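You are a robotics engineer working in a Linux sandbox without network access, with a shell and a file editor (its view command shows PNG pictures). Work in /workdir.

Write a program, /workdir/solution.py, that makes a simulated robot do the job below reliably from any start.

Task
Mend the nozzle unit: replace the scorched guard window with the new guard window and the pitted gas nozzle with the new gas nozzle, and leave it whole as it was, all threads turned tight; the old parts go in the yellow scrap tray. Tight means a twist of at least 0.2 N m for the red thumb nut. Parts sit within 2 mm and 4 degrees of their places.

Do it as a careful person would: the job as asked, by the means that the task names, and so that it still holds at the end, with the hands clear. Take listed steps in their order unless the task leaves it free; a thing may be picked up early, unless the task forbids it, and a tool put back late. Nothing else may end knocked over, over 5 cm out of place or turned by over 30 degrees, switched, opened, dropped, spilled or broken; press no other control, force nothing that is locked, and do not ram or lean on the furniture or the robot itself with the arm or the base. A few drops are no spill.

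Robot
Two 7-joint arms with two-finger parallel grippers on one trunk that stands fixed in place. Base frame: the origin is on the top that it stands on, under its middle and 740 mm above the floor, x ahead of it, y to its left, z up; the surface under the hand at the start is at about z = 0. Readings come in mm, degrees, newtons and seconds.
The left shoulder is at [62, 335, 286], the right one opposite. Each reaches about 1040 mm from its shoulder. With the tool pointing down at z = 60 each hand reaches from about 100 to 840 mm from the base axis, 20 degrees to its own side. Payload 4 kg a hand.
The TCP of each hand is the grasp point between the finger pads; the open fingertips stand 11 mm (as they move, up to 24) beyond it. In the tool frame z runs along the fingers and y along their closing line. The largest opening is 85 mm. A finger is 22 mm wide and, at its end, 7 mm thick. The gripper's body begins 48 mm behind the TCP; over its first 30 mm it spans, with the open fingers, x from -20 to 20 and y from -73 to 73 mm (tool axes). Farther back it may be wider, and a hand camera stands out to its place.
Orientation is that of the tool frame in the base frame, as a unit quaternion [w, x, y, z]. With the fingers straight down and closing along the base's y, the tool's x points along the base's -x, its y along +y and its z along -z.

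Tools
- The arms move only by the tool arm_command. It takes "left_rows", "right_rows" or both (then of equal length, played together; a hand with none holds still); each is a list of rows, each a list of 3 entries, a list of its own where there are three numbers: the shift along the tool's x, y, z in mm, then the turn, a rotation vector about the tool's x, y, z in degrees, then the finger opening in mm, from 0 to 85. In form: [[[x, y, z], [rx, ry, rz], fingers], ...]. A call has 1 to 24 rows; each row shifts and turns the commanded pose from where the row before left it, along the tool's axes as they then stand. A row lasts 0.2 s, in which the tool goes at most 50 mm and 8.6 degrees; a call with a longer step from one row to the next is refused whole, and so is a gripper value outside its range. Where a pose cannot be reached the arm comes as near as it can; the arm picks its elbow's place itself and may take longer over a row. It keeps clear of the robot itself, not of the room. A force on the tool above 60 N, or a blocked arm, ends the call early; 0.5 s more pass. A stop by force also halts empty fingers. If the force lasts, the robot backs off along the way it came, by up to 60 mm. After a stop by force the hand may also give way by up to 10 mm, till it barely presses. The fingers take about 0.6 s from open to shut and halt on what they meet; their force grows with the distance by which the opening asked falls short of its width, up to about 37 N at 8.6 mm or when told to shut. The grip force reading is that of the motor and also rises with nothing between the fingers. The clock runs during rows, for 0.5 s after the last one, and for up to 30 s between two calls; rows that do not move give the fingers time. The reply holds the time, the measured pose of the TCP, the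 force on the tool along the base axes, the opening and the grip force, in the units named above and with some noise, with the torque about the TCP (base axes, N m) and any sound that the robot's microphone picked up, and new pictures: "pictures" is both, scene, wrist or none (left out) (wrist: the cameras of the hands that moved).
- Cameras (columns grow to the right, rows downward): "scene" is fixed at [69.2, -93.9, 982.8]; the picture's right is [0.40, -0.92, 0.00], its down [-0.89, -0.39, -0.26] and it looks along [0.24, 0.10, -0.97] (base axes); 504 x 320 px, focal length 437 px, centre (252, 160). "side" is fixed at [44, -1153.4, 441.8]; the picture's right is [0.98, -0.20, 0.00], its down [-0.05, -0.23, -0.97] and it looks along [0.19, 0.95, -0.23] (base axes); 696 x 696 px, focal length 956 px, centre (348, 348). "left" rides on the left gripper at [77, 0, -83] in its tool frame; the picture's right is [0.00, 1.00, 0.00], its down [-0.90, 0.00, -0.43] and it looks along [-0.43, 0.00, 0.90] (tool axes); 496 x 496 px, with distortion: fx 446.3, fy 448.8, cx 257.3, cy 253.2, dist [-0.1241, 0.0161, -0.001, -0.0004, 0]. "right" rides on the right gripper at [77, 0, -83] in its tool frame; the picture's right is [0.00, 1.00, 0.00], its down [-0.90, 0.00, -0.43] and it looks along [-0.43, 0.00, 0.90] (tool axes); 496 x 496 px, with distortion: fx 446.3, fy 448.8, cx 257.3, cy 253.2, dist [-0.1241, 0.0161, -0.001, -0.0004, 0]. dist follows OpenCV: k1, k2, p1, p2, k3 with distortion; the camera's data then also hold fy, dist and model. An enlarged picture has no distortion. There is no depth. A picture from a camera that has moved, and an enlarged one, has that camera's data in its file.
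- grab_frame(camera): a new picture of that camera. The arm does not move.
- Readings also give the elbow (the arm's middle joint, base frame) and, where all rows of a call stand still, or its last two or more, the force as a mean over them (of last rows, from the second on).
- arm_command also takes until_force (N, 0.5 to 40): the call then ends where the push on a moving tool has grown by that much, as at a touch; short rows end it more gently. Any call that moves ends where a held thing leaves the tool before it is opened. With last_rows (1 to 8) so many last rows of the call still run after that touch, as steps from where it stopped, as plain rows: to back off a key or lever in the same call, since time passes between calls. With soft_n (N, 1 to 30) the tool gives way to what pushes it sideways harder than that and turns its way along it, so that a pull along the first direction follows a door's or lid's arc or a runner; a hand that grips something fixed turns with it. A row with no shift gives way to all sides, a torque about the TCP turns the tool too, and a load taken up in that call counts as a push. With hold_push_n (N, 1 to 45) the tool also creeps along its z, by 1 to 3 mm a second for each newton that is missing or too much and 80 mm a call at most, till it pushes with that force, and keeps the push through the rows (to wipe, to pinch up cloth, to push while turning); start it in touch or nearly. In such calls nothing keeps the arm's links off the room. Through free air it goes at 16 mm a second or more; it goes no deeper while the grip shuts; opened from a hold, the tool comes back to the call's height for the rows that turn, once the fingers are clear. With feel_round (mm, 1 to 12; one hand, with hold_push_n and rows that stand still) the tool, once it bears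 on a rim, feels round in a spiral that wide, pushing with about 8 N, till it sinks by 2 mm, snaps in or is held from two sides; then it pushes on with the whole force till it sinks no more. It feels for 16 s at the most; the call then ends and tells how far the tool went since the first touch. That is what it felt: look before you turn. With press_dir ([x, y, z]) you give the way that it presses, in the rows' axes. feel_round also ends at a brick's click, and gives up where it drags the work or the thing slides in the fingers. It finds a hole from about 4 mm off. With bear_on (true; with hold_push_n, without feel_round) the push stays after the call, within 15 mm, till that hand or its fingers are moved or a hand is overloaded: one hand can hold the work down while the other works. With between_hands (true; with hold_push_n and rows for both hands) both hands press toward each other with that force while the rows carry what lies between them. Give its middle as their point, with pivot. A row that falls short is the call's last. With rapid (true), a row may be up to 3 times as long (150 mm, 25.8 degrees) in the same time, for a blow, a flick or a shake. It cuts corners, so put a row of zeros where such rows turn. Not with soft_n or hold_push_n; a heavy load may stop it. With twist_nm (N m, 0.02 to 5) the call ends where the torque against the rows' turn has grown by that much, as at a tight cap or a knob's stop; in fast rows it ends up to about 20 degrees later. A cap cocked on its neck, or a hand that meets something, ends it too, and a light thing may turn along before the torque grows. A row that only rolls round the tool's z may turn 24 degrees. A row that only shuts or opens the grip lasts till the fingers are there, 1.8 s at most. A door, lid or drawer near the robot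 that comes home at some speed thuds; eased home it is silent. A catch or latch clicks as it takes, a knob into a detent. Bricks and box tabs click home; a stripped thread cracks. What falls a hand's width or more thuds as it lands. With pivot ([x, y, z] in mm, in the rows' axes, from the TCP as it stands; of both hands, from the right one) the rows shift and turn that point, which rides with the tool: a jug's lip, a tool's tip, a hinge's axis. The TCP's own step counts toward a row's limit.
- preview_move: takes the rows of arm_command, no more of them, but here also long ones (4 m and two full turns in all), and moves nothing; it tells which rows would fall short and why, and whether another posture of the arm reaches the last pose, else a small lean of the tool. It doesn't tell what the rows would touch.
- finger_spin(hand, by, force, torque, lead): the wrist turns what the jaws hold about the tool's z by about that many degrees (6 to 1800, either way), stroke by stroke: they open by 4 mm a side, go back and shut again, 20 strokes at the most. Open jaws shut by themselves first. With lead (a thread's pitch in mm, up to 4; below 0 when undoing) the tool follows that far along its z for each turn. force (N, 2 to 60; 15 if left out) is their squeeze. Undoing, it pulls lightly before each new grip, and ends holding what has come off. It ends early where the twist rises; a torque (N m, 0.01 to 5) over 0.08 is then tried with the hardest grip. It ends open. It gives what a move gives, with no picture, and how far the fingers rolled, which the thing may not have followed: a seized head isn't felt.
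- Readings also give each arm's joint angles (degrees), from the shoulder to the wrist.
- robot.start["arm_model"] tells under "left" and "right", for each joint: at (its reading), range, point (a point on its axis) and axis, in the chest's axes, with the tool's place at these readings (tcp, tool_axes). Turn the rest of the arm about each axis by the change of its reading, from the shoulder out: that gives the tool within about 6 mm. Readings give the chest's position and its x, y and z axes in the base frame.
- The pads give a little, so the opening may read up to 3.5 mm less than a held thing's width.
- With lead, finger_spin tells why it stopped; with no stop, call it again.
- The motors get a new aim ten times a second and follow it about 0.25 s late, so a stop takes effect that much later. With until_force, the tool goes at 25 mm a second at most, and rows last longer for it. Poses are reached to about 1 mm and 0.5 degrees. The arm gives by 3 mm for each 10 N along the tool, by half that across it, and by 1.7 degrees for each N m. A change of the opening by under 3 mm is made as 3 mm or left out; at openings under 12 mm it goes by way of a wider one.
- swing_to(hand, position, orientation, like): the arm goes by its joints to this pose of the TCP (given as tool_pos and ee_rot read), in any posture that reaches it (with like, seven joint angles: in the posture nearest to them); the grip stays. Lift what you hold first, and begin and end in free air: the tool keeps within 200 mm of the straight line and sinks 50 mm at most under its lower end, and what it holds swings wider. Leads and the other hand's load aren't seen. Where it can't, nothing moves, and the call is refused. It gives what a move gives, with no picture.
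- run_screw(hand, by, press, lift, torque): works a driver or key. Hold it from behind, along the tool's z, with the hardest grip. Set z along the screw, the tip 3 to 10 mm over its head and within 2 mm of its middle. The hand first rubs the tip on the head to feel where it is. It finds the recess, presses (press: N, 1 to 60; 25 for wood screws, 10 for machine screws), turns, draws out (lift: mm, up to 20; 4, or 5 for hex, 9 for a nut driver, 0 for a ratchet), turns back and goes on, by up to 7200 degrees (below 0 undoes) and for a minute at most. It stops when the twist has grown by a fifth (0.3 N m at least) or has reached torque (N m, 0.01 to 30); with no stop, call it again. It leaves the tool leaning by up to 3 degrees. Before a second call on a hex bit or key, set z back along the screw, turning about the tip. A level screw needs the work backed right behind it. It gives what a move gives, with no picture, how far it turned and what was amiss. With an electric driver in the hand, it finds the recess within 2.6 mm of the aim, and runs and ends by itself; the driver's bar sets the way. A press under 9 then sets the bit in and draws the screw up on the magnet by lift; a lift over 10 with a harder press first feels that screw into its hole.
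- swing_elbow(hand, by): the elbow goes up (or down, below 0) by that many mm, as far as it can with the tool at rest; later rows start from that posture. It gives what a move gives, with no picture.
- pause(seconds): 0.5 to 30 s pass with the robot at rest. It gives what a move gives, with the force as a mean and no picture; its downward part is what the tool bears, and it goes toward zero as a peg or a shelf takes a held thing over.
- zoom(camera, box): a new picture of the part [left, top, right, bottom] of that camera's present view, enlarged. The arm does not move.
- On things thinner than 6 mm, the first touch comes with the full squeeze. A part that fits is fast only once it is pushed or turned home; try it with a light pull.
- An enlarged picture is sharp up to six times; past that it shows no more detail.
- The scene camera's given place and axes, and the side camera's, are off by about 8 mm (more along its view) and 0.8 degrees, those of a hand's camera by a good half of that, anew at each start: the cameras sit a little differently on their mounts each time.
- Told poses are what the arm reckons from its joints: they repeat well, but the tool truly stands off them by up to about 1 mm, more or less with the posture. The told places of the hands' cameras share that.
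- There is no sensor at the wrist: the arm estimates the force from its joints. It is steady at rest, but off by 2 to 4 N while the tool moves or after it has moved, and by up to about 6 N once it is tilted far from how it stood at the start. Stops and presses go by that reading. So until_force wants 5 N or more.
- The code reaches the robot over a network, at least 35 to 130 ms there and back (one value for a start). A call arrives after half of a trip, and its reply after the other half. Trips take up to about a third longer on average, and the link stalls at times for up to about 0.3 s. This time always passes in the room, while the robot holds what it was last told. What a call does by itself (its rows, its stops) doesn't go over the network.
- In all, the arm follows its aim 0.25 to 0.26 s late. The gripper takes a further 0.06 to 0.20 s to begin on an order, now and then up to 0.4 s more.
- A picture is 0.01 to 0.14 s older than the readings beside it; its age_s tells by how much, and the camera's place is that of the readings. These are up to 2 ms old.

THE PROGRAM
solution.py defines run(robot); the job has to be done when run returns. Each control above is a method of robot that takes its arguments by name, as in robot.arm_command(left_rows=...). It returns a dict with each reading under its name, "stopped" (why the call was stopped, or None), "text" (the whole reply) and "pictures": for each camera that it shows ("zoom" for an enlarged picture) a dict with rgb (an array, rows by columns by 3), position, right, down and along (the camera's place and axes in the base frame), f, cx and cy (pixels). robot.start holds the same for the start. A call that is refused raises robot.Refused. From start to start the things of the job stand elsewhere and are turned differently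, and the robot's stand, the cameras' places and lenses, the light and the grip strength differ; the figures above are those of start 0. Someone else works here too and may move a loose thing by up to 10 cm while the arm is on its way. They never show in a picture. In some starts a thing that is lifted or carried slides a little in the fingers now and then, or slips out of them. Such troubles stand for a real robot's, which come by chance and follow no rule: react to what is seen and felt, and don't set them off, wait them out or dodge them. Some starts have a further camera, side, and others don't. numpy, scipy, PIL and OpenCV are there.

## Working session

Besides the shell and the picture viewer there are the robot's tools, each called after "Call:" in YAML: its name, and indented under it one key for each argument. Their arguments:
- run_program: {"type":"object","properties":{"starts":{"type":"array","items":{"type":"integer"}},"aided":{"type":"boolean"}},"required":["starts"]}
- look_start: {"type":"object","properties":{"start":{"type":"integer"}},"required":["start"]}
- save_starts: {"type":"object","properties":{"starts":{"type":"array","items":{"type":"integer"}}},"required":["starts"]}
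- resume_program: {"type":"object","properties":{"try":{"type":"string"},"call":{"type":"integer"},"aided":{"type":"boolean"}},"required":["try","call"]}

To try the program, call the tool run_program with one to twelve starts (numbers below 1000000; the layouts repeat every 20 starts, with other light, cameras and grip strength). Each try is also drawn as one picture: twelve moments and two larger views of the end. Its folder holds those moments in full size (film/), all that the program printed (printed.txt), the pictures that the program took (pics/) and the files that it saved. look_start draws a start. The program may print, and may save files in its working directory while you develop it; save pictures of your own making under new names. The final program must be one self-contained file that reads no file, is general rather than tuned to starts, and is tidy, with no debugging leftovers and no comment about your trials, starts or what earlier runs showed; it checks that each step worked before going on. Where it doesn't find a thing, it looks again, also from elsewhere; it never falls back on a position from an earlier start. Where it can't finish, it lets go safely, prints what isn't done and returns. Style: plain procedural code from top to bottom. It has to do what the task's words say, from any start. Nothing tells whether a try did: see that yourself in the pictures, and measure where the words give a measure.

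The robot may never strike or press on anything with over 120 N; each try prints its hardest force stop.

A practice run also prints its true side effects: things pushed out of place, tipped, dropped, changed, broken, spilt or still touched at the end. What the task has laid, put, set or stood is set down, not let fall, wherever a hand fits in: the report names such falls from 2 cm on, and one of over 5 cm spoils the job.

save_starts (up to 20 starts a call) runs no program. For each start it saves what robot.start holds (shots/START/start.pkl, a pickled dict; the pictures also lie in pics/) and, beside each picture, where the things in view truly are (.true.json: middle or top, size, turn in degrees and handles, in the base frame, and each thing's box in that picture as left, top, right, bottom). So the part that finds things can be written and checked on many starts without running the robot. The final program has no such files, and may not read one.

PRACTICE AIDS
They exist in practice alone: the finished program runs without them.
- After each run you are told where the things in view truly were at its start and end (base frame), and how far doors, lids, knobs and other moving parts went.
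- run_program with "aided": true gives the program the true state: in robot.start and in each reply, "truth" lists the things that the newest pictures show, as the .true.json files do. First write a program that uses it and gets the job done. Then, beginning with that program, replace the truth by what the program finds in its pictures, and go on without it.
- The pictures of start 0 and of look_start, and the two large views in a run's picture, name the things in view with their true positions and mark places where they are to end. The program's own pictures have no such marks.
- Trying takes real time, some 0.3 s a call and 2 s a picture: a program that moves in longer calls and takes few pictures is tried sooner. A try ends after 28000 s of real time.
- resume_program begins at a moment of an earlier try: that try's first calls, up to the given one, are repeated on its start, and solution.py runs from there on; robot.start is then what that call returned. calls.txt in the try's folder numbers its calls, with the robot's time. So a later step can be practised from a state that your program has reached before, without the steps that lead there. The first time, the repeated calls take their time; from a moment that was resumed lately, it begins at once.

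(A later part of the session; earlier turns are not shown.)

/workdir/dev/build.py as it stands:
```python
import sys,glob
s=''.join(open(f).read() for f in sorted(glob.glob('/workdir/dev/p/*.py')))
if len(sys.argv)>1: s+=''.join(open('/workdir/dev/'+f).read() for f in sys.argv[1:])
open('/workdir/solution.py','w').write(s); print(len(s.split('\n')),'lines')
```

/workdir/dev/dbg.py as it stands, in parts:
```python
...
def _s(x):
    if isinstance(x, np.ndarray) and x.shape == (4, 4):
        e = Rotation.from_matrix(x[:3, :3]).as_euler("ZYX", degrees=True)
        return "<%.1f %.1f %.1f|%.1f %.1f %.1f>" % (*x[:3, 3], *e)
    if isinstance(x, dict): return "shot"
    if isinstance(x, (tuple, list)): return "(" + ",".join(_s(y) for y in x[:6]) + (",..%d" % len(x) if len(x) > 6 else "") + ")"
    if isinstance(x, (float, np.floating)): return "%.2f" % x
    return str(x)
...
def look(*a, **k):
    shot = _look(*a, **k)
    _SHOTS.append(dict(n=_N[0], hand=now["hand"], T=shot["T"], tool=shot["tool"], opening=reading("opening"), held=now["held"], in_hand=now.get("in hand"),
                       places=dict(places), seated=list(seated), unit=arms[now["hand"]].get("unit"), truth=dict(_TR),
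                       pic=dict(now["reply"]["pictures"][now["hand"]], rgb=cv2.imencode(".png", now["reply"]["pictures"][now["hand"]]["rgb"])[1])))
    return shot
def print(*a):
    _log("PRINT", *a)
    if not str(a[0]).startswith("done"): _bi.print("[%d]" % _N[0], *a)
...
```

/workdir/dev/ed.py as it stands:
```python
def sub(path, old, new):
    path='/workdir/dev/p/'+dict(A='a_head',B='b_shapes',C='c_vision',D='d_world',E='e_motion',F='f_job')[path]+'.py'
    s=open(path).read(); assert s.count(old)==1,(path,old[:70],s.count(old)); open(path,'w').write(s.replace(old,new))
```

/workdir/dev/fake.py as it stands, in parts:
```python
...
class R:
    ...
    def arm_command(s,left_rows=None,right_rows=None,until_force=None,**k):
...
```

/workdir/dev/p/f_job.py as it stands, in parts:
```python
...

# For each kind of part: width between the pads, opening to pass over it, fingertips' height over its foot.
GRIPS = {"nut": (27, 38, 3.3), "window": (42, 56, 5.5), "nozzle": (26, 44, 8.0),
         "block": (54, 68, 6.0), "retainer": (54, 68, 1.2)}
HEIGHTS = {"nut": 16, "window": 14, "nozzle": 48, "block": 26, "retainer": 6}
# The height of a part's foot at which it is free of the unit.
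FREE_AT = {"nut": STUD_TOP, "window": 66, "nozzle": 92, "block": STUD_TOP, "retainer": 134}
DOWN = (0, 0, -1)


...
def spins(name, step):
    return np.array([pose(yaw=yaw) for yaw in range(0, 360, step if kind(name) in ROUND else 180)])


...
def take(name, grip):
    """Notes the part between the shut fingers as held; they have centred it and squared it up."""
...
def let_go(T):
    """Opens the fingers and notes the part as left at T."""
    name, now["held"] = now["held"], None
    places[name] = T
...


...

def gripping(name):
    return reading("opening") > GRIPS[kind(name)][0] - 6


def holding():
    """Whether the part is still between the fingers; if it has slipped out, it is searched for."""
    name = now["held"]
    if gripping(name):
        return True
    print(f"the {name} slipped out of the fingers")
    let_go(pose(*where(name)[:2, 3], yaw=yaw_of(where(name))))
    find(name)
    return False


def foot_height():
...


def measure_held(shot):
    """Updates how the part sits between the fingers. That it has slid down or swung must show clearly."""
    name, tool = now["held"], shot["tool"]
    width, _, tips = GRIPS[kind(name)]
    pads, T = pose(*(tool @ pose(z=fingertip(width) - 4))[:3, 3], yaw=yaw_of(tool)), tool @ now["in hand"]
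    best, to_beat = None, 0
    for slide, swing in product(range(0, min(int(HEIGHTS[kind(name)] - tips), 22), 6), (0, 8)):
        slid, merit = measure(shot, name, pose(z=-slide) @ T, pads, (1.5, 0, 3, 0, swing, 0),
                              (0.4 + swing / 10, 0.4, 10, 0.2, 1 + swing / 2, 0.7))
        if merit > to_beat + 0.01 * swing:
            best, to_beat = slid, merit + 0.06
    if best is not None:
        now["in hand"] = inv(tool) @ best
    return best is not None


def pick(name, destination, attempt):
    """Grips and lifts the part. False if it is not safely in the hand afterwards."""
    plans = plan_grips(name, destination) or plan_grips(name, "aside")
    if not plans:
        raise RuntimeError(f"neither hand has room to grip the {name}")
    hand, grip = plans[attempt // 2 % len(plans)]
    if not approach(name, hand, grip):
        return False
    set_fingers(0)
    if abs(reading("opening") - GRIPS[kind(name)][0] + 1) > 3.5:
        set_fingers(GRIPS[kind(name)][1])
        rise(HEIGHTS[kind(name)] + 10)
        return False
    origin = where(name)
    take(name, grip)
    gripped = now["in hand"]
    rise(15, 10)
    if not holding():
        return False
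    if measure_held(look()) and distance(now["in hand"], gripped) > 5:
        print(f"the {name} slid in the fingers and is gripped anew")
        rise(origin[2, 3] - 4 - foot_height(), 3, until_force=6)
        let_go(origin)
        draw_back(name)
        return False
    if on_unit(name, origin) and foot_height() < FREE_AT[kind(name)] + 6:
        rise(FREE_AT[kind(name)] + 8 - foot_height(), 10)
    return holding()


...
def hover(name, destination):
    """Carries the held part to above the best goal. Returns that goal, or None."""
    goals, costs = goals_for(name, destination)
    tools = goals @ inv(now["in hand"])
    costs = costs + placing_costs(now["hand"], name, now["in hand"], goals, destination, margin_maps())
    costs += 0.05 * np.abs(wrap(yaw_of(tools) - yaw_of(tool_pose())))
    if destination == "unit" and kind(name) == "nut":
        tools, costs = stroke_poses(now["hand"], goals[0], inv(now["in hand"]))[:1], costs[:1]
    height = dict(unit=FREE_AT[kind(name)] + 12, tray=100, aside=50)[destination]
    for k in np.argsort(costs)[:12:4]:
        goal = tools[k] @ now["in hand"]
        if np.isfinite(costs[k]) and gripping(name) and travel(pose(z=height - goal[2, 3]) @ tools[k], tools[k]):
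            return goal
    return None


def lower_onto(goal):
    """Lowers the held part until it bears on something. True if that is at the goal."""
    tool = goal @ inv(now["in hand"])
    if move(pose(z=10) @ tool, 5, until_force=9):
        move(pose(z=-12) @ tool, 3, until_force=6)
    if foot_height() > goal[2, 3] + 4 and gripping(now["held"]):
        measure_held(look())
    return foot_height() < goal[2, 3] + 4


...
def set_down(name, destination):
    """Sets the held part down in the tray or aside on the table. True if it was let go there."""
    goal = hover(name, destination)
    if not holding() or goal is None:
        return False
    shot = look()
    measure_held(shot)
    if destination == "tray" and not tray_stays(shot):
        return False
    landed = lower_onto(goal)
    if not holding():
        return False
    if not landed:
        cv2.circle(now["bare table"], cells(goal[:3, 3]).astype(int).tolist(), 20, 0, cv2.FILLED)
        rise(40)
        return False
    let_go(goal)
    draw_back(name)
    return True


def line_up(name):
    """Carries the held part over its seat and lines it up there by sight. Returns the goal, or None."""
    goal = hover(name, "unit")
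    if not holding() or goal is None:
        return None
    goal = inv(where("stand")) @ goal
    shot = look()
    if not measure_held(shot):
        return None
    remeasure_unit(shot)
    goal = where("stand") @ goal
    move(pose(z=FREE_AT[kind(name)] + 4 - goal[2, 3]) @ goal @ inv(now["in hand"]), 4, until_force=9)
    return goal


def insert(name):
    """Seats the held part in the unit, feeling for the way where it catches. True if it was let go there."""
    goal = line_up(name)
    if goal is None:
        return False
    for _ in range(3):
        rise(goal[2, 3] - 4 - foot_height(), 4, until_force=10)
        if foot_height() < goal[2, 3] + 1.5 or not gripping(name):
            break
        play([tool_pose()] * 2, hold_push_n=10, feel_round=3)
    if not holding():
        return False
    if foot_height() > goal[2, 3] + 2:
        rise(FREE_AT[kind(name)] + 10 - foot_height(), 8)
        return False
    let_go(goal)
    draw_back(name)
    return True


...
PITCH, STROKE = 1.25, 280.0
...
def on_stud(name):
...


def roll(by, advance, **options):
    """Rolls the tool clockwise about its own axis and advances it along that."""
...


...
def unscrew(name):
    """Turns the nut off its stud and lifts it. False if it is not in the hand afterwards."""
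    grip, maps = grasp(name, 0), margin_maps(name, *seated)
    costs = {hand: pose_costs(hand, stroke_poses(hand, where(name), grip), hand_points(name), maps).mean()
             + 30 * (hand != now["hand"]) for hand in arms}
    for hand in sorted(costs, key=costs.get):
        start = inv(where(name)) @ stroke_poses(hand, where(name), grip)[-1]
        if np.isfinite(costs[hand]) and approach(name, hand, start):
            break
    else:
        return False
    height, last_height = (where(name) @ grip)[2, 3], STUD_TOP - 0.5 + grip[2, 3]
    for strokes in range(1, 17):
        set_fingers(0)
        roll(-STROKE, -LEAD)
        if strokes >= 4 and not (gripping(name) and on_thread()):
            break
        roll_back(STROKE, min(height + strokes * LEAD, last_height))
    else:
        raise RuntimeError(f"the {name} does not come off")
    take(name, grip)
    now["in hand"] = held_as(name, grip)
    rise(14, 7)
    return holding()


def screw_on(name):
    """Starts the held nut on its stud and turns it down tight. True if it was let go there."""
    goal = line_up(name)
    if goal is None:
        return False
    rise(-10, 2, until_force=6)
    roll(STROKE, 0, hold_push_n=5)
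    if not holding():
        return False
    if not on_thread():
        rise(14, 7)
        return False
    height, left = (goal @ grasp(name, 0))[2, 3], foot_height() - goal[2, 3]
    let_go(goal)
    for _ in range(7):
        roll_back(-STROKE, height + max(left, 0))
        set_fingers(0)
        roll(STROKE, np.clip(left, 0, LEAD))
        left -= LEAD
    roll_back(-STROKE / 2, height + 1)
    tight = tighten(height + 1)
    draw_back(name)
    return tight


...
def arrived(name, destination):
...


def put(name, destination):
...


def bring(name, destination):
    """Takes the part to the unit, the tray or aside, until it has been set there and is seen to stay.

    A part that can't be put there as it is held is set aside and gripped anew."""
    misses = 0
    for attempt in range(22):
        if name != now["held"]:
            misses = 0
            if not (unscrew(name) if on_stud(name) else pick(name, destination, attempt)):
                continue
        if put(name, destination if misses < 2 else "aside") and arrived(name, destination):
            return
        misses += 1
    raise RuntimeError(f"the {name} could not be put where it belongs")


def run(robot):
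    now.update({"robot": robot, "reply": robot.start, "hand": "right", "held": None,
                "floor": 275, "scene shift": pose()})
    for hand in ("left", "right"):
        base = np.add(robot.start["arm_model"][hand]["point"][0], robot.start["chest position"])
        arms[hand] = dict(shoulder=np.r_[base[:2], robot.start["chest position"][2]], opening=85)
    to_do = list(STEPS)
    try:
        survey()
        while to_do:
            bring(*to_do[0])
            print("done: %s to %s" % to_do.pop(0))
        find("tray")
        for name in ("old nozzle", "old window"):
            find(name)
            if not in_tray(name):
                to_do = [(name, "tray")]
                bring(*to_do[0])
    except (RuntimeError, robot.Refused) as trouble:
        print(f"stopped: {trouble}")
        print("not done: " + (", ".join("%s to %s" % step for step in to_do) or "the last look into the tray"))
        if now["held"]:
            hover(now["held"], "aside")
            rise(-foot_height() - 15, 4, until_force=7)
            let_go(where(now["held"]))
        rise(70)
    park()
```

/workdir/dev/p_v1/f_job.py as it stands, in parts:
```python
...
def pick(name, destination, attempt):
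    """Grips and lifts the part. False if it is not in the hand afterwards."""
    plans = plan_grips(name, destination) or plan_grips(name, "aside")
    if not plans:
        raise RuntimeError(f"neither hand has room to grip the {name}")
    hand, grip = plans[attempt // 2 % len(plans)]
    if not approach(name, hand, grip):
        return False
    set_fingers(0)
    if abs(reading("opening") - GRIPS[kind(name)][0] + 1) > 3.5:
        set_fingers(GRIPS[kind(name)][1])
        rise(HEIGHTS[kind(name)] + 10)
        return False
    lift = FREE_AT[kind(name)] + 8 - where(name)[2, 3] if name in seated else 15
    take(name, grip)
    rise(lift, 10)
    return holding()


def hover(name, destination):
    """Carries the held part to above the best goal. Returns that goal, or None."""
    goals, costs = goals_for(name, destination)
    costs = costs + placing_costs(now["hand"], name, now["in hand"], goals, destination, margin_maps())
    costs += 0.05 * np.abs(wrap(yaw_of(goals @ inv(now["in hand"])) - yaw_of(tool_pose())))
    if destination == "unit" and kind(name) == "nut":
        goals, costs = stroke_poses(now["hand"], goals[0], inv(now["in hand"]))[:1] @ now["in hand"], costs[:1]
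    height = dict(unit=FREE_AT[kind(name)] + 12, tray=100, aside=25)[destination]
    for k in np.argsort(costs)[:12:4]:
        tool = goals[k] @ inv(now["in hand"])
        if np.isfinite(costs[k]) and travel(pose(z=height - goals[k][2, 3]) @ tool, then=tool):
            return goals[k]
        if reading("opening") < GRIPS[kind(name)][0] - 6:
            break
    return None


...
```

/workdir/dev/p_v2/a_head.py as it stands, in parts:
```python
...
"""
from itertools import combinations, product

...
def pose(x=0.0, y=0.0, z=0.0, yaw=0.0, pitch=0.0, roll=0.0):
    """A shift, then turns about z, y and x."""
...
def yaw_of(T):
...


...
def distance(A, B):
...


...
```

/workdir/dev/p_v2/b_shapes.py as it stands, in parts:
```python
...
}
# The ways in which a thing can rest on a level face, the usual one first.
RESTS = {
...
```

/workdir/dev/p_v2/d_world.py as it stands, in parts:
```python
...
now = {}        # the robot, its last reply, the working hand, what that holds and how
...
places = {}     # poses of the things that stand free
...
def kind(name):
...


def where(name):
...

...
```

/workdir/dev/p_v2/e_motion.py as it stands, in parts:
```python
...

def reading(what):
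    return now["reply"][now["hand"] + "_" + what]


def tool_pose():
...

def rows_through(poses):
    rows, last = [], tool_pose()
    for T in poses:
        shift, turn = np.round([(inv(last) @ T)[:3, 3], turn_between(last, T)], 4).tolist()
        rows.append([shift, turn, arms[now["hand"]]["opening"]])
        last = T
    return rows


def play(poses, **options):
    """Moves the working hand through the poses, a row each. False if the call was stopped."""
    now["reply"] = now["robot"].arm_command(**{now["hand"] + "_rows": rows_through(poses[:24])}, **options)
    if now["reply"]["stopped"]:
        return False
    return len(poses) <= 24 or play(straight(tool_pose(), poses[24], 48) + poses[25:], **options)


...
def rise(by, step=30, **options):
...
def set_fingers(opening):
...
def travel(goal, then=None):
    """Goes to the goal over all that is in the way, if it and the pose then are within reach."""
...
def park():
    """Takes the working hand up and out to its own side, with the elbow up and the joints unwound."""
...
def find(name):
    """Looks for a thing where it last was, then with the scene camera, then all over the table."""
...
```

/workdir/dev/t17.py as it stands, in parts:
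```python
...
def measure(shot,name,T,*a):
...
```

View /workdir/dev/a.png

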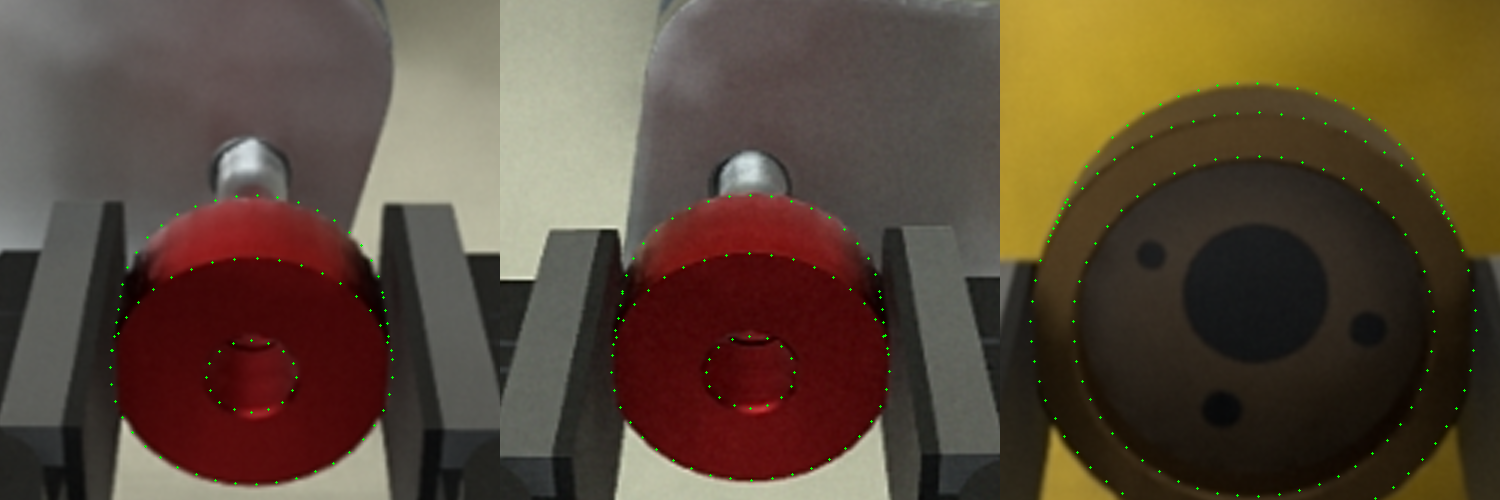

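```bash
cd /workdir; cat > /tmp/e.py <<'EOF'
exec(open('/workdir/dev/ed.py').read())
sub('F','''    best, to_beat = None, 0
    for slide, swing in product(range(0, min(int(HEIGHTS[kind(name)] - tips), 22), 6), (0, 8)):
        slid, merit = measure(shot, name, pose(z=-slide) @ T, pads, (1.5, 0, 3, 0, swing, 0),
                              (0.4 + swing / 10, 0.4, 10, 0.2, 1 + swing / 2, 0.7))
        if merit > to_beat + 0.01 * swing:
            best, to_beat = slid, merit + 0.06
''','''    best, merit = measure(shot, name, T, pads, (3, 0, 0, 0, 0, 0), (1.5, 0.4, 0.5, 0.2, 1, 0.7))
    to_beat = merit + 0.1
    for slide, swing in product(range(3, min(int(HEIGHTS[kind(name)] - tips), 22), 6), (0, 8)):
        slid, merit = measure(shot, name, pose(z=-slide) @ T, pads, (1.5, 0, 3, 0, swing, 0),
                              (0.4 + swing / 10, 0.4, 10, 0.2, 1 + swing / 2, 0.7))
        if merit > to_beat + 0.005 * swing:
            best, to_beat = slid, merit + 0.03
''')
EOF
python3 /tmp/e.py; time python3 dev/t13.py $(cd runs; ls -d 010* 011*) 2>&1 | cut -c1-150 | tail -50
```

```text
010_start10 79 first nut True err [-1.47 -0.04  2.16] tilt 0.1 0 moved 1.2
010_start11 304 first nut True err [-1.72 -0.19  2.5 ] tilt 0.2 0 moved 2.1
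010_start12 173 old nozzle True err [-0.38 -0.37  0.35] tilt 0.4 1 moved 14.5
010_start12 178 old nozzle True err [-0.77  0.22  0.56] tilt 0.1 0 moved 14.4
010_start12 183 old nozzle True err [-0.12  0.44  0.55] tilt 0.3 1 moved 14.4
010_start12 189 old nozzle True err [-0.12 -0.88  0.54] tilt 0.3 0 moved 14.4
010_start4 167 old nozzle True err [ 0.14 -0.02 -2.55] tilt 6.5 6 moved 13.8
010_start4 172 old nozzle True err [-0.02 -0.17 -2.71] tilt 6.7 6 moved 13.9
010_start4 177 old nozzle True err [-0.28  0.3  -2.72] tilt 6.4 5 moved 13.9
010_start4 182 old nozzle True err [-0.39 -0.36 -2.69] tilt 6.6 5 moved 14.0
010_start7 80 first nut True err [-1.4   0.74  1.42] tilt 2.0 2 moved 2.1
010_start8 132 second nut True err [-0.59  0.16  1.95] tilt 0.5 3 moved 2.2
010_start8 168 old nozzle True err [-0.35 -0.34  0.16] tilt 0.2 0 moved 14.3
010_start8 173 old nozzle True err [-0.01  0.03  0.75] tilt 0.1 0 moved 14.3
010_start8 178 old nozzle True err [-0.51  0.35  0.03] tilt 0.2 0 moved 14.4
010_start8 183 old nozzle True err [0.06 0.55 0.29] tilt 0.6 0 moved 14.4
011_start12 311 first nut True err [-2.69  0.23  2.61] tilt 0.2 2 moved 2.9
011_start15 261 block True err [ 0.53  0.57 -0.63] tilt 0.3 0 moved 10.4
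011_start17 128 second nut True err [ 0.73  0.2  -0.89] tilt 0.3 3 moved 5.0
011_start17 144 retainer True err [-0.26 -0.65  6.09] tilt 4.4 0 moved 8.3
011_start18 129 second nut True err [0.38 0.75 0.65] tilt 0.1 3 moved 0.3
011_start4 77 first nut True err [-1.23  0.49  2.09] tilt 0.4 0 moved 1.1
011_start5 249 block True err [ 0.27 -1.39  0.99] tilt 1.7 3 moved 3.2
011_start7 131 second nut True err [-1.91  0.23  1.15] tilt 0.2 0 moved 0.9
first nut 53 [-0.22  0.02  0.2  -0.47] [0.74 0.48 0.83 0.71]
second nut 53 [-0.1   0.11  0.2  -0.57] [0.63 0.48 0.59 0.82]
retainer 69 [ 0.02 -0.03  0.07  0.17] [0.46 0.57 0.82 0.67]
old nozzle 45 [-0.06 -0.04 -0.17  0.13] [0.5  0.37 0.84 0.51]
block 63 [-0.17 -0.04  0.06  0.19] [0.6  0.41 0.33 0.34]
old window 33 [ 0.28  0.07 -0.19  0.14] [0.42 0.42 0.32 0.48]
new window 32 [ 0.06  0.   -0.11  0.12] [0.5  0.55 0.47 0.43]
new nozzle 30 [0.19 0.05 0.09 0.22] [0.53 0.49 0.41 0.33]
real	0m59.296s
user	1m53.728s
sys	0m1.202s
```

```bash
cd /workdir; cat > /tmp/e.py <<'EOF'
exec(open('/workdir/dev/ed.py').read())
sub('A','from itertools import','from contextlib import suppress\nfrom itertools import')
sub('F','''# For each kind of part: width between the pads, opening to pass over it, fingertips' height over its foot.
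GRIPS = {"nut": (27, 38, 3.3), "window": (42, 56, 5.5), "nozzle": (26, 44, 8.0),
         "block": (54, 68, 6.0), "retainer": (54, 68, 1.2)}
HEIGHTS = {"nut": 16, "window": 14, "nozzle": 48, "block": 26, "retainer": 6}
''','')
sub('B','''# The ways in which a thing can rest''','''HEIGHTS = {"nut": 16, "window": 14, "nozzle": 48, "block": 26, "retainer": 6}
# For each kind of part: width between the pads, opening to pass over it, fingertips' height over its foot.
GRIPS = {"nut": (27, 38, 3.3), "window": (42, 56, 5.5), "nozzle": (26, 44, 8.0),
         "block": (54, 68, 6.0), "retainer": (54, 68, 1.2)}
# The ways in which a thing can rest''')
sub('E','''def reading(what):''','''class Slipped(Exception):
    """The held part is no longer between the fingers."""


def reading(what):''')
sub('E','''def rows_through(poses):''','''def gripping(name):
    return reading("opening") > GRIPS[kind(name)][0] - 6 and "left the tool" not in (now["reply"].get("stopped") or "")


def rows_through(poses):''')
sub('E','''    if now["reply"]["stopped"]:
        return False
    return len(poses)''','''    if now["held"] and not gripping(now["held"]):
        raise Slipped
    if now["reply"]["stopped"]:
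        return False
    return len(poses)''')
sub('F','''def gripping(name):
    return reading("opening") > GRIPS[kind(name)][0] - 6


def holding():
    """Whether the part is still between the fingers; if it has slipped out, it is searched for."""
    name = now["held"]
    if gripping(name):
        return True
    print(f"the {name} slipped out of the fingers")
    let_go(pose(*where(name)[:2, 3], yaw=yaw_of(where(name))))
    find(name)
    return False
''','''def after_slip(name):
    """Sets down whatever the fingers have shut on instead of the part, opens them and looks for it."""
    print(f"the {name} slipped out of the fingers")
    places[name], now["held"] = pose(*where(name)[:2, 3], yaw=yaw_of(where(name))), None
    play([tool_pose()] * 3)
    if reading("opening") > 11:
        rise(-tool_pose()[2, 3], 3, until_force=6)
    set_fingers(GRIPS[kind(name)][1])
    find(name)
''')
sub('F','''    """Grips and lifts the part. False if it is not safely in the hand afterwards."""''','''    """Grips and lifts the part. False if it is not in the hand afterwards."""''')
sub('F','''    origin = where(name)
    take(name, grip)
    gripped = now["in hand"]
    rise(15, 10)
    if not holding():
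        return False
    if measure_held(look()) and distance(now["in hand"], gripped) > 5:
        print(f"the {name} slid in the fingers and is gripped anew")
        rise(origin[2, 3] - 4 - foot_height(), 3, until_force=6)
''','''    origin, opening = where(name), reading("opening")
    take(name, grip)
    gripped = now["in hand"]
    rise(15, 10)
    measure_held(look())
    if distance(now["in hand"], gripped) > 5 or reading("opening") < opening - 2:
        print(f"the {name} slid in the fingers and is gripped anew")
        rise(origin[2, 3] - 8 - foot_height(), 2, until_force=6)
''')
sub('F','''        rise(FREE_AT[kind(name)] + 8 - foot_height(), 10)
    return holding()
''','''        rise(FREE_AT[kind(name)] + 8 - foot_height(), 10)
    return True
''')
sub('F','''np.isfinite(costs[k]) and gripping(name) and travel(''','''np.isfinite(costs[k]) and travel(''')
sub('F','''    if foot_height() > goal[2, 3] + 4 and gripping(now["held"]):''','''    if foot_height() > goal[2, 3] + 4:''')
sub('F','''    goal = hover(name, destination)
    if not holding() or goal is None:''','''    goal = hover(name, destination)
    if goal is None:''')
sub('F','''    landed = lower_onto(goal)
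    if not holding():
        return False
    if not landed:
''','''    if not lower_onto(goal):
''')
sub('F','''    goal = hover(name, "unit")
    if not holding() or goal is None:''','''    goal = hover(name, "unit")
    if goal is None:''')
sub('F','''        rise(goal[2, 3] - 4 - foot_height(), 4, until_force=10)
        if foot_height() < goal[2, 3] + 1.5 or not gripping(name):
            break
        play([tool_pose()] * 2, hold_push_n=10, feel_round=3)
    if not holding():
        return False
''','''        rise(goal[2, 3] - 10 - foot_height(), 2.5, until_force=9)
        if foot_height() < goal[2, 3] + 1.5:
            break
        play([tool_pose()] * 2, hold_push_n=10, feel_round=3)
''')
sub('F','''    rise(14, 7)
    return holding()
''','''    rise(14, 7)
    return True
''')
sub('F','''    roll(STROKE, 0, hold_push_n=5)
    if not holding():
        return False
''','''    roll(STROKE, 0, hold_push_n=5)
''')
sub('F','''        if name != now["held"]:
            misses = 0
            if not (unscrew(name) if on_stud(name) else pick(name, destination, attempt)):
                continue
        if put(name, destination if misses < 2 else "aside") and arrived(name, destination):
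            return
        misses += 1
''','''        try:
            if name != now["held"]:
                misses = 0
                if not (unscrew(name) if on_stud(name) else pick(name, destination, attempt)):
                    continue
            if put(name, destination if misses < 2 else "aside") and arrived(name, destination):
                return
            misses += 1
        except Slipped:
            after_slip(name)
''')
sub('F','''        if now["held"]:
            hover(now["held"], "aside")
            rise(-foot_height() - 15, 4, until_force=7)
            let_go(where(now["held"]))
        rise(70)
    park()''','''        if now["held"]:
            with suppress(Slipped):
                hover(now["held"], "aside")
                rise(-foot_height() - 15, 4, until_force=7)
            let_go(where(now["held"]))
        rise(70)
    park()
''')
EOF
python3 /tmp/e.py; grep -n "holding\|gripping" dev/p/*.py; python3 dev/build.py dbg.py
```

```text
dev/p/e_motion.py:90:def gripping(name):
dev/p/e_motion.py:106:    if now["held"] and not gripping(now["held"]):
dev/p/f_job.py:371:        if strokes >= 4 and not (gripping(name) and on_thread()):
1433 lines
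```

```bash
cd /workdir; cat > dev/inj.py <<'EOF'

# ================= fault injection (development only): opens the fingers on the way, to exercise the recovery
_RNG = []; _PLAN = {}; _KINDS = "nut window nozzle block retainer".split(); _P = 0.3
_play = play; _bring = bring
def bring(name, destination):
    if not _RNG: _RNG.append(np.random.default_rng(int(abs(where("stand")[0, 3] * 1000))))
    _PLAN.clear()
    if kind(name) in _KINDS and _RNG[0].random() < _P: _PLAN["share"] = _RNG[0].uniform(0.05, 1)
    return _bring(name, destination)
_travel = travel
def travel(goal, then=None):
    _PLAN["on"] = bool(now["held"])
    try: return _travel(goal, then)
    finally: _PLAN["on"] = False
def play(poses, **options):
    if _PLAN.get("on") and "share" in _PLAN and now["held"]:
        k = max(1, int(len(poses) * _PLAN.pop("share")))
        _play(poses[:k]); h = now["hand"]; z = [0, 0, 0]
        print("INJECT", now["held"], _s(where(now["held"])))
        now["robot"].arm_command(**{h + "_rows": [[z, z, min(reading("opening") + 8, 85)]]})
        now["robot"].arm_command(**{h + "_rows": [[z, z, 0]]})
        raise Slipped
    return _play(poses, **options)
EOF
python3 dev/build.py dbg.py inj.py
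cat > dev/ev.py <<'EOF'
import sys,re,glob,numpy as np
for d in sorted(glob.glob(f'/workdir/runs/{sys.argv[1]}_start*'),key=lambda d:int(d.split('start')[1])):
    L=open(d+'/log.txt').read().split('\n'); ev=[]; el=[]; name=''; spins=[]; dest=''; ndone=0
    for l in L:
        w=l.split()
        if len(w)<3: continue
        if w[2]=='bring': name=''.join(x[:3] for x in w[3:-1]); dest=w[-1]
        if 'PRINT done' in l: ndone+=1
        m=re.search(r'el (-?\d+),(-?\d+),(-?\d+)',l)
        if m: el.append(int(m[3]))
        t=None
        if re.search(r'-> (approach|insert|set_down|screw_on|calibrate|lower_onto|lift_off) False',l): t=w[3][:5]+'F'
        if 'feel_round' in l: t='feel'
        if '* preview' in l: t='short'
        if w[2]=='find' and ndone<12: t='find'
        if 'PRINT' in l and 'done' not in l: t='"'+' '.join(w[3:7])+'"'
        if 'measure_held' in l and 'False' in l: t='heldF'
        if 'back_in_seat' in l and 'False' in l and dest=='unit' and ndone<12: t='seatF'
        if 'STOP' in l and not re.search('changed by as much|twist at the wrist|felt|feel',l): t='STOP:'+l.split('STOP')[1].split(':',1)[-1][:30]
        if 'heard' in l: t=(t or '')+'+'+l.split('heard:')[1][:8].strip()
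        if 'finger_sp' in l:
            m=re.search(r'rolled: (-?[\d.]+)',l); spins.append((m[1][:-2] if m else '?')+('T' if 'twist at' in l else '-'))
        if t: ev.append(f'{w[0]}:{name}:{t}')
    print(d.split('_')[-1],'el',min(el),'spin',','.join(spins),'|',' '.join(ev)[:int(sys.argv[2]) if len(sys.argv)>2 else 420])
EOF
python3 dev/ev.py 011
```

```text
1456 lines
start4 el 422 spin 2T,0T | 144:ret:"the retainer slipped out" 145:ret:find 160:ret:STOP: the held thing left the tool; 160:ret:"the retainer slipped out" 161:ret:find
start5 el 475 spin 1T,36T | 
start6 el 442 spin 221T,47T | 249:blo:feel
start7 el 441 spin 10T,15T | 
start8 el 417 spin 57T,1T | 216:newwin:approF
start9 el 440 spin 17T,1T | 257:newnoz:approF
start12 el 438 spin 43T,2T | 
start15 el 472 spin 122T,242T | 220:newwin:approF 239:newwin:seatF 239:newwin:find 246:blo:approF
start16 el 442 spin 43T,1T | 174:oldnoz:set_dF 235:newwin:inserF 235:newwin:inserF 243:newwin:seatF 293:newnoz:approF 330:ret:STOP: the held thing left the tool; 331:ret:"the retainer slipped out" 332:ret:find 335:ret:inserF
start17 el 434 spin 42T,72T | 144:ret:STOP: the held thing left the tool; 144:ret:heldF 145:ret:"the retainer slipped out" 146:ret:find 236:newwin:approF
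start18 el 435 spin 1T,0T | 216:newwin:approF
start19 el 450 spin 1T,11T | 
```

Call:
run_program:
  starts: [0,1,2,3,10,11]
  aided: true

```text
start 0: the program ran to its end; ended at 1005 s after 520 calls; force stops 0; side effects: none; picture: runs/012_start0/film.png
truly, at the start (base frame, mm): new guard window middle [378.0, 48.0, 7.0], turned -26.0 degrees; cross jet block middle [285.0, -20.0, 79.0], turned -90.0 degrees; new gas nozzle middle [287.0, 184.0, 24.0], turned -98.0 degrees; nozzle retainer middle [285.0, -20.0, 95.0], turned -90.0 degrees; red thumb nut middle [285.0, 32.0, 106.0], turned -90.0 degrees; red thumb nut middle [285.0, -72.0, 106.0], turned -90.0 degrees; pitted gas nozzle middle [285.0, -20.0, 110.0], turned -90.0 degrees; yellow scrap tray top [267.0, -229.0, 4.0], turned -108.0 degrees; nozzle unit leaflet middle [548.0, -19.0, 133.0], turned -82.0 degrees; yellow scrap tray middle [267.0, -229.0, 15.0], turned -108.0 degrees
truly, at the end (base frame, mm): new guard window middle [285.0, -20.0, 69.0], turned -27.0 degrees; cross jet block middle [285.0, -20.0, 79.0], turned -90.0 degrees; new gas nozzle middle [285.0, -20.0, 110.0], turned -106.0 degrees; nozzle retainer middle [285.0, -19.0, 95.0], turned -90.0 degrees; red thumb nut middle [285.0, 32.0, 106.0], turned 12.0 degrees; red thumb nut middle [285.0, -72.0, 106.0], turned -43.0 degrees; scorched guard window middle [259.0, -260.0, 11.0], turned -98.0 degrees; pitted gas nozzle middle [275.0, -197.0, 28.0], turned -129.0 degrees; yellow scrap tray top [267.0, -229.0, 4.0], turned -108.0 degrees
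[261] INJECT block <82.1 -109.9 44.7|90.1 0.0 -0.1>
[263] the block slipped out of the fingers
[300] INJECT new nozzle <287.1 183.9 39.3|-179.8 0.3 0.2>
[302] the new nozzle slipped out of the fingers
[363] INJECT first nut <219.7 11.7 110.2|33.2 -0.2 -0.7>
[365] the first nut slipped out of the fingers
t=1005 calls=520 cpu=43

start 1: the program ran to its end; ended at 350 s after 199 calls; force stops 0; side effects: pitted nozzle was dropped, not set down; picture: runs/012_start1/film.png
truly, at the start (base frame, mm): new guard window middle [420.0, 124.0, 7.0], turned -139.0 degrees; cross jet block middle [335.0, 30.0, 79.0], turned -90.0 degrees; new gas nozzle middle [306.0, 146.0, 24.0], turned 169.0 degrees; nozzle retainer middle [335.0, 30.0, 95.0], turned -90.0 degrees; red thumb nut middle [335.0, 82.0, 106.0], turned -90.0 degrees; red thumb nut middle [335.0, -22.0, 106.0], turned -90.0 degrees; pitted gas nozzle middle [335.0, 30.0, 110.0], turned -90.0 degrees; yellow scrap tray top [372.0, -204.0, 4.0], turned -110.0 degrees; yellow scrap tray middle [372.0, -204.0, 15.0], turned -110.0 degrees; nozzle unit leaflet middle [597.0, -28.0, 133.0], turned -91.0 degrees
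truly, at the end (base frame, mm): new guard window middle [420.0, 124.0, 7.0], turned -139.0 degrees; cross jet block middle [335.0, 30.0, 79.0], turned -90.0 degrees; new gas nozzle middle [306.0, 146.0, 24.0], turned 169.0 degrees; nozzle retainer middle [236.0, 256.0, 3.0], turned -120.0 degrees; red thumb nut middle [186.0, 130.0, 8.0], turned 31.0 degrees; red thumb nut middle [211.0, 30.0, 8.0], turned 30.0 degrees; scorched guard window middle [335.0, 30.0, 69.0], turned -90.0 degrees; pitted gas nozzle middle [388.0, -104.0, 13.0], turned -28.0 degrees; yellow scrap tray top [371.0, -211.0, 4.0], turned -109.0 degrees
[128] INJECT second nut <261.5 111.4 108.6|93.2 0.2 0.0>
[130] the second nut slipped out of the fingers
[187] INJECT old nozzle <363.2 -38.1 120.3|-29.8 0.2 0.3>
[189] the old nozzle slipped out of the fingers
[195] stopped: neither hand has room to grip the old nozzle
[195] not done: old nozzle to tray, block to aside, old window to tray, new window to unit, block to unit, new nozzle to unit, retainer to unit, first nut to unit, second nut to unit
t=350 calls=199 cpu=19

start 2: the program ran to its end; ended at 1341 s after 784 calls; force stops 0; side effects: none; picture: runs/012_start2/film.png
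truly, at the start (base frame, mm): new guard window middle [153.0, 266.0, 7.0], turned -1.0 degrees; cross jet block middle [235.0, -70.0, 79.0], turned -90.0 degrees; new gas nozzle middle [302.0, 103.0, 24.0], turned -161.0 degrees; nozzle retainer middle [235.0, -70.0, 95.0], turned -90.0 degrees; red thumb nut middle [235.0, -18.0, 106.0], turned -90.0 degrees; red thumb nut middle [235.0, -122.0, 106.0], turned -90.0 degrees; pitted gas nozzle middle [235.0, -70.0, 110.0], turned -90.0 degrees; yellow scrap tray top [258.0, -288.0, 4.0], turned -101.0 degrees; nozzle unit leaflet middle [481.0, -92.0, 133.0], turned -93.0 degrees; yellow scrap tray middle [258.0, -288.0, 15.0], turned -101.0 degrees
truly, at the end (base frame, mm): new guard window middle [235.0, -70.0, 69.0], turned -1.0 degrees; cross jet block middle [78.0, -98.0, 27.0], turned -32.0 degrees; new gas nozzle middle [302.0, 103.0, 24.0], turned -161.0 degrees; nozzle retainer middle [284.0, 206.0, 3.0], turned -150.0 degrees; red thumb nut middle [212.0, 79.0, 8.0], turned 66.0 degrees; red thumb nut middle [161.0, 155.0, 8.0], turned 52.0 degrees; scorched guard window middle [252.0, -320.0, 11.0], turned -92.0 degrees; pitted gas nozzle middle [259.0, -256.0, 28.0], turned -79.0 degrees; yellow scrap tray top [258.0, -288.0, 4.0], turned -101.0 degrees
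[76] INJECT first nut <234.9 -18.6 138.7|110.5 -0.1 -0.1>
[78] the first nut slipped out of the fingers
[203] INJECT old nozzle <263.1 -235.4 99.6|-24.9 0.2 0.1>
[205] the old nozzle slipped out of the fingers
[244] the block slipped out of the fingers
[336] INJECT block <216.4 -84.7 120.5|-90.1 -0.2 0.0>
[338] the block slipped out of the fingers
[780] stopped: the block could not be put where it belongs
[780] not done: block to unit, new nozzle to unit, retainer to unit, first nut to unit, second nut to unit
t=1341 calls=784 cpu=98

start 3: the program ran to its end; ended at 905 s after 548 calls; force stops 1, the hardest at 69 N; side effects: ribbed bracket leaflet was pushed out of place; picture: runs/012_start3/film.png
truly, at the start (base frame, mm): new guard window middle [586.0, 18.0, 7.0], turned -5.0 degrees; cross jet block middle [470.0, -15.0, 79.0], turned 0.0 degrees; new gas nozzle middle [514.0, 63.0, 24.0], turned 122.0 degrees; nozzle retainer middle [470.0, -15.0, 95.0], turned 0.0 degrees; red thumb nut middle [418.0, -15.0, 106.0], turned 0.0 degrees; red thumb nut middle [522.0, -15.0, 106.0], turned 0.0 degrees; pitted gas nozzle middle [470.0, -15.0, 110.0], turned 0.0 degrees; yellow scrap tray top [736.0, -84.0, 4.0], turned -15.0 degrees; nozzle unit leaflet middle [527.0, 208.0, 133.0], turned 2.0 degrees
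truly, at the end (base frame, mm): new guard window middle [470.0, -15.0, 69.0], turned -5.0 degrees; cross jet block middle [470.0, -15.0, 79.0], turned 0.0 degrees; new gas nozzle middle [470.0, -15.0, 110.0], turned 148.0 degrees; nozzle retainer middle [470.0, -15.0, 95.0], turned -180.0 degrees; red thumb nut middle [418.0, -15.0, 106.0], turned 68.0 degrees; red thumb nut middle [349.0, -31.0, 14.0], turned -172.0 degrees; scorched guard window middle [767.0, -92.0, 11.0], turned -15.0 degrees; pitted gas nozzle middle [705.0, -80.0, 28.0], turned 10.0 degrees; yellow scrap tray top [736.0, -84.0, 4.0], turned -15.0 degrees
[146] the retainer slipped out of the fingers
[164] the retainer slipped out of the fingers
[199] the old nozzle slid in the fingers and is gripped anew
[293] INJECT block <308.4 35.4 63.8|19.5 0.4 0.0>
[295] the block slipped out of the fingers
[373] INJECT first nut <444.6 -67.2 129.4|15.8 -0.0 0.1>
[375] the first nut slipped out of the fingers
solution.py:1364: UserWarning: Gimbal lock detected. Setting third angle to zero since it is not possible to uniquely determine all angles.
  if isinstance(x, (tuple, list)): return "(" + ",".join(_s(y) for y in x[:6]) + (",..%d" % len(x) if len(x) > 6 else "") + ")"
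solution.py:1077: UserWarning: Gimbal lock detected. Setting third angle to zero since it is not possible to uniquely determine all angles.
  if not approach(name, hand, grip):
solution.py:1380: UserWarning: Gimbal lock detected. Setting third angle to zero since it is not possible to uniquely determine all angles.
  _log("->" if enter else fname + " " + " ".join(_s(x) for x in a[:2]) + " ->", fname if enter else "", _s(r), extra(a, r) if extra else "", "" if enter else "cpu %.1f" % (_time.process_time() - t0))
[536] INJECT second nut <350.4 -44.1 63.7|-107.7 0.1 0.1>
[538] the second nut slipped out of the fingers
[543] stopped: neither hand has room to grip the second nut
[543] not done: second nut to unit
t=905 calls=548 cpu=44

start 10: the program ran to its end; ended at 306 s after 160 calls; force stops 0; side effects: retainer nut on the floor; picture: runs/012_start10/film.png
truly, at the start (base frame, mm): new guard window middle [346.0, 202.0, 7.0], turned 69.0 degrees; cross jet block middle [335.0, -20.0, 79.0], turned -90.0 degrees; new gas nozzle middle [266.0, 267.0, 24.0], turned 83.0 degrees; nozzle retainer middle [335.0, -20.0, 95.0], turned -90.0 degrees; red thumb nut middle [335.0, 32.0, 106.0], turned -90.0 degrees; red thumb nut middle [335.0, -72.0, 106.0], turned -90.0 degrees; pitted gas nozzle middle [335.0, -20.0, 110.0], turned -90.0 degrees; yellow scrap tray top [289.0, -261.0, 4.0], turned -102.0 degrees; nozzle unit leaflet middle [569.0, -115.0, 133.0], turned -104.0 degrees; yellow scrap tray middle [289.0, -261.0, 15.0], turned -102.0 degrees
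truly, at the end (base frame, mm): new guard window middle [346.0, 202.0, 7.0], turned 69.0 degrees; cross jet block middle [335.0, -20.0, 79.0], turned -90.0 degrees; new gas nozzle middle [266.0, 267.0, 24.0], turned 83.0 degrees; nozzle retainer middle [185.0, 67.0, 3.0], turned -96.0 degrees; red thumb nut middle [434.0, 105.0, 8.0], turned 28.0 degrees; red thumb nut middle [-1211.0, 391.0, -726.0], turned 169.0 degrees; pitted gas nozzle middle [335.0, -20.0, 110.0], turned -90.0 degrees; yellow scrap tray top [289.0, -261.0, 4.0], turned -102.0 degrees
[148] INJECT retainer <309.6 28.0 148.4|67.1 -0.2 -0.1>
[150] the retainer slipped out of the fingers
[155] stopped: neither hand has room to grip the retainer
[155] not done: retainer to aside, old nozzle to tray, block to aside, old window to tray, new window to unit, block to unit, new nozzle to unit, retainer to unit, first nut to unit, second nut to unit
t=306 calls=160 cpu=12

start 11: the program ran to its end; ended at 882 s after 515 calls; force stops 0; side effects: retainer nut on the floor; picture: runs/012_start11/film.png
truly, at the start (base frame, mm): new guard window middle [340.0, 134.0, 7.0], turned -92.0 degrees; cross jet block middle [335.0, -20.0, 79.0], turned -90.0 degrees; new gas nozzle middle [278.0, 182.0, 24.0], turned 93.0 degrees; nozzle retainer middle [335.0, -20.0, 95.0], turned -90.0 degrees; red thumb nut middle [335.0, 32.0, 106.0], turned -90.0 degrees; red thumb nut middle [335.0, -72.0, 106.0], turned -90.0 degrees; pitted gas nozzle middle [335.0, -20.0, 110.0], turned -90.0 degrees; yellow scrap tray top [216.0, -263.0, 4.0], turned -112.0 degrees; nozzle unit leaflet middle [535.0, -113.0, 133.0], turned -93.0 degrees; yellow scrap tray middle [216.0, -263.0, 15.0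], turned -112.0 degrees
truly, at the end (base frame, mm): new guard window middle [335.0, -20.0, 69.0], turned -92.0 degrees; cross jet block middle [335.0, -20.0, 79.0], turned -90.0 degrees; new gas nozzle middle [335.0, -19.0, 110.0], turned 94.0 degrees; nozzle retainer middle [335.0, -20.0, 95.0], turned -90.0 degrees; red thumb nut middle [-2287.0, -372.0, -732.0], turned -67.0 degrees; red thumb nut middle [335.0, -72.0, 106.0], turned -24.0 degrees; scorched guard window middle [204.0, -293.0, 11.0], turned -8.0 degrees; pitted gas nozzle middle [228.0, -234.0, 28.0], turned -143.0 degrees; yellow scrap tray top [216.0, -264.0, 4.0], turned -112.0 degrees
[192] INJECT block <469.0 163.1 194.6|165.1 0.3 0.3>
[194] the block slipped out of the fingers
[240] INJECT old window <322.0 -84.1 119.7|161.8 -0.1 0.4>
[242] the old window slipped out of the fingers
[331] INJECT new nozzle <277.9 180.9 40.1|-20.0 -0.1 0.2>
[333] the new nozzle slipped out of the fingers
[443] INJECT second nut <313.3 21.4 139.2|80.7 -0.2 0.2>
[445] the second nut slipped out of the fingers
[512] stopped: the second nut is nowhere to be seen
[512] not done: second nut to unit
t=882 calls=515 cpu=46
```

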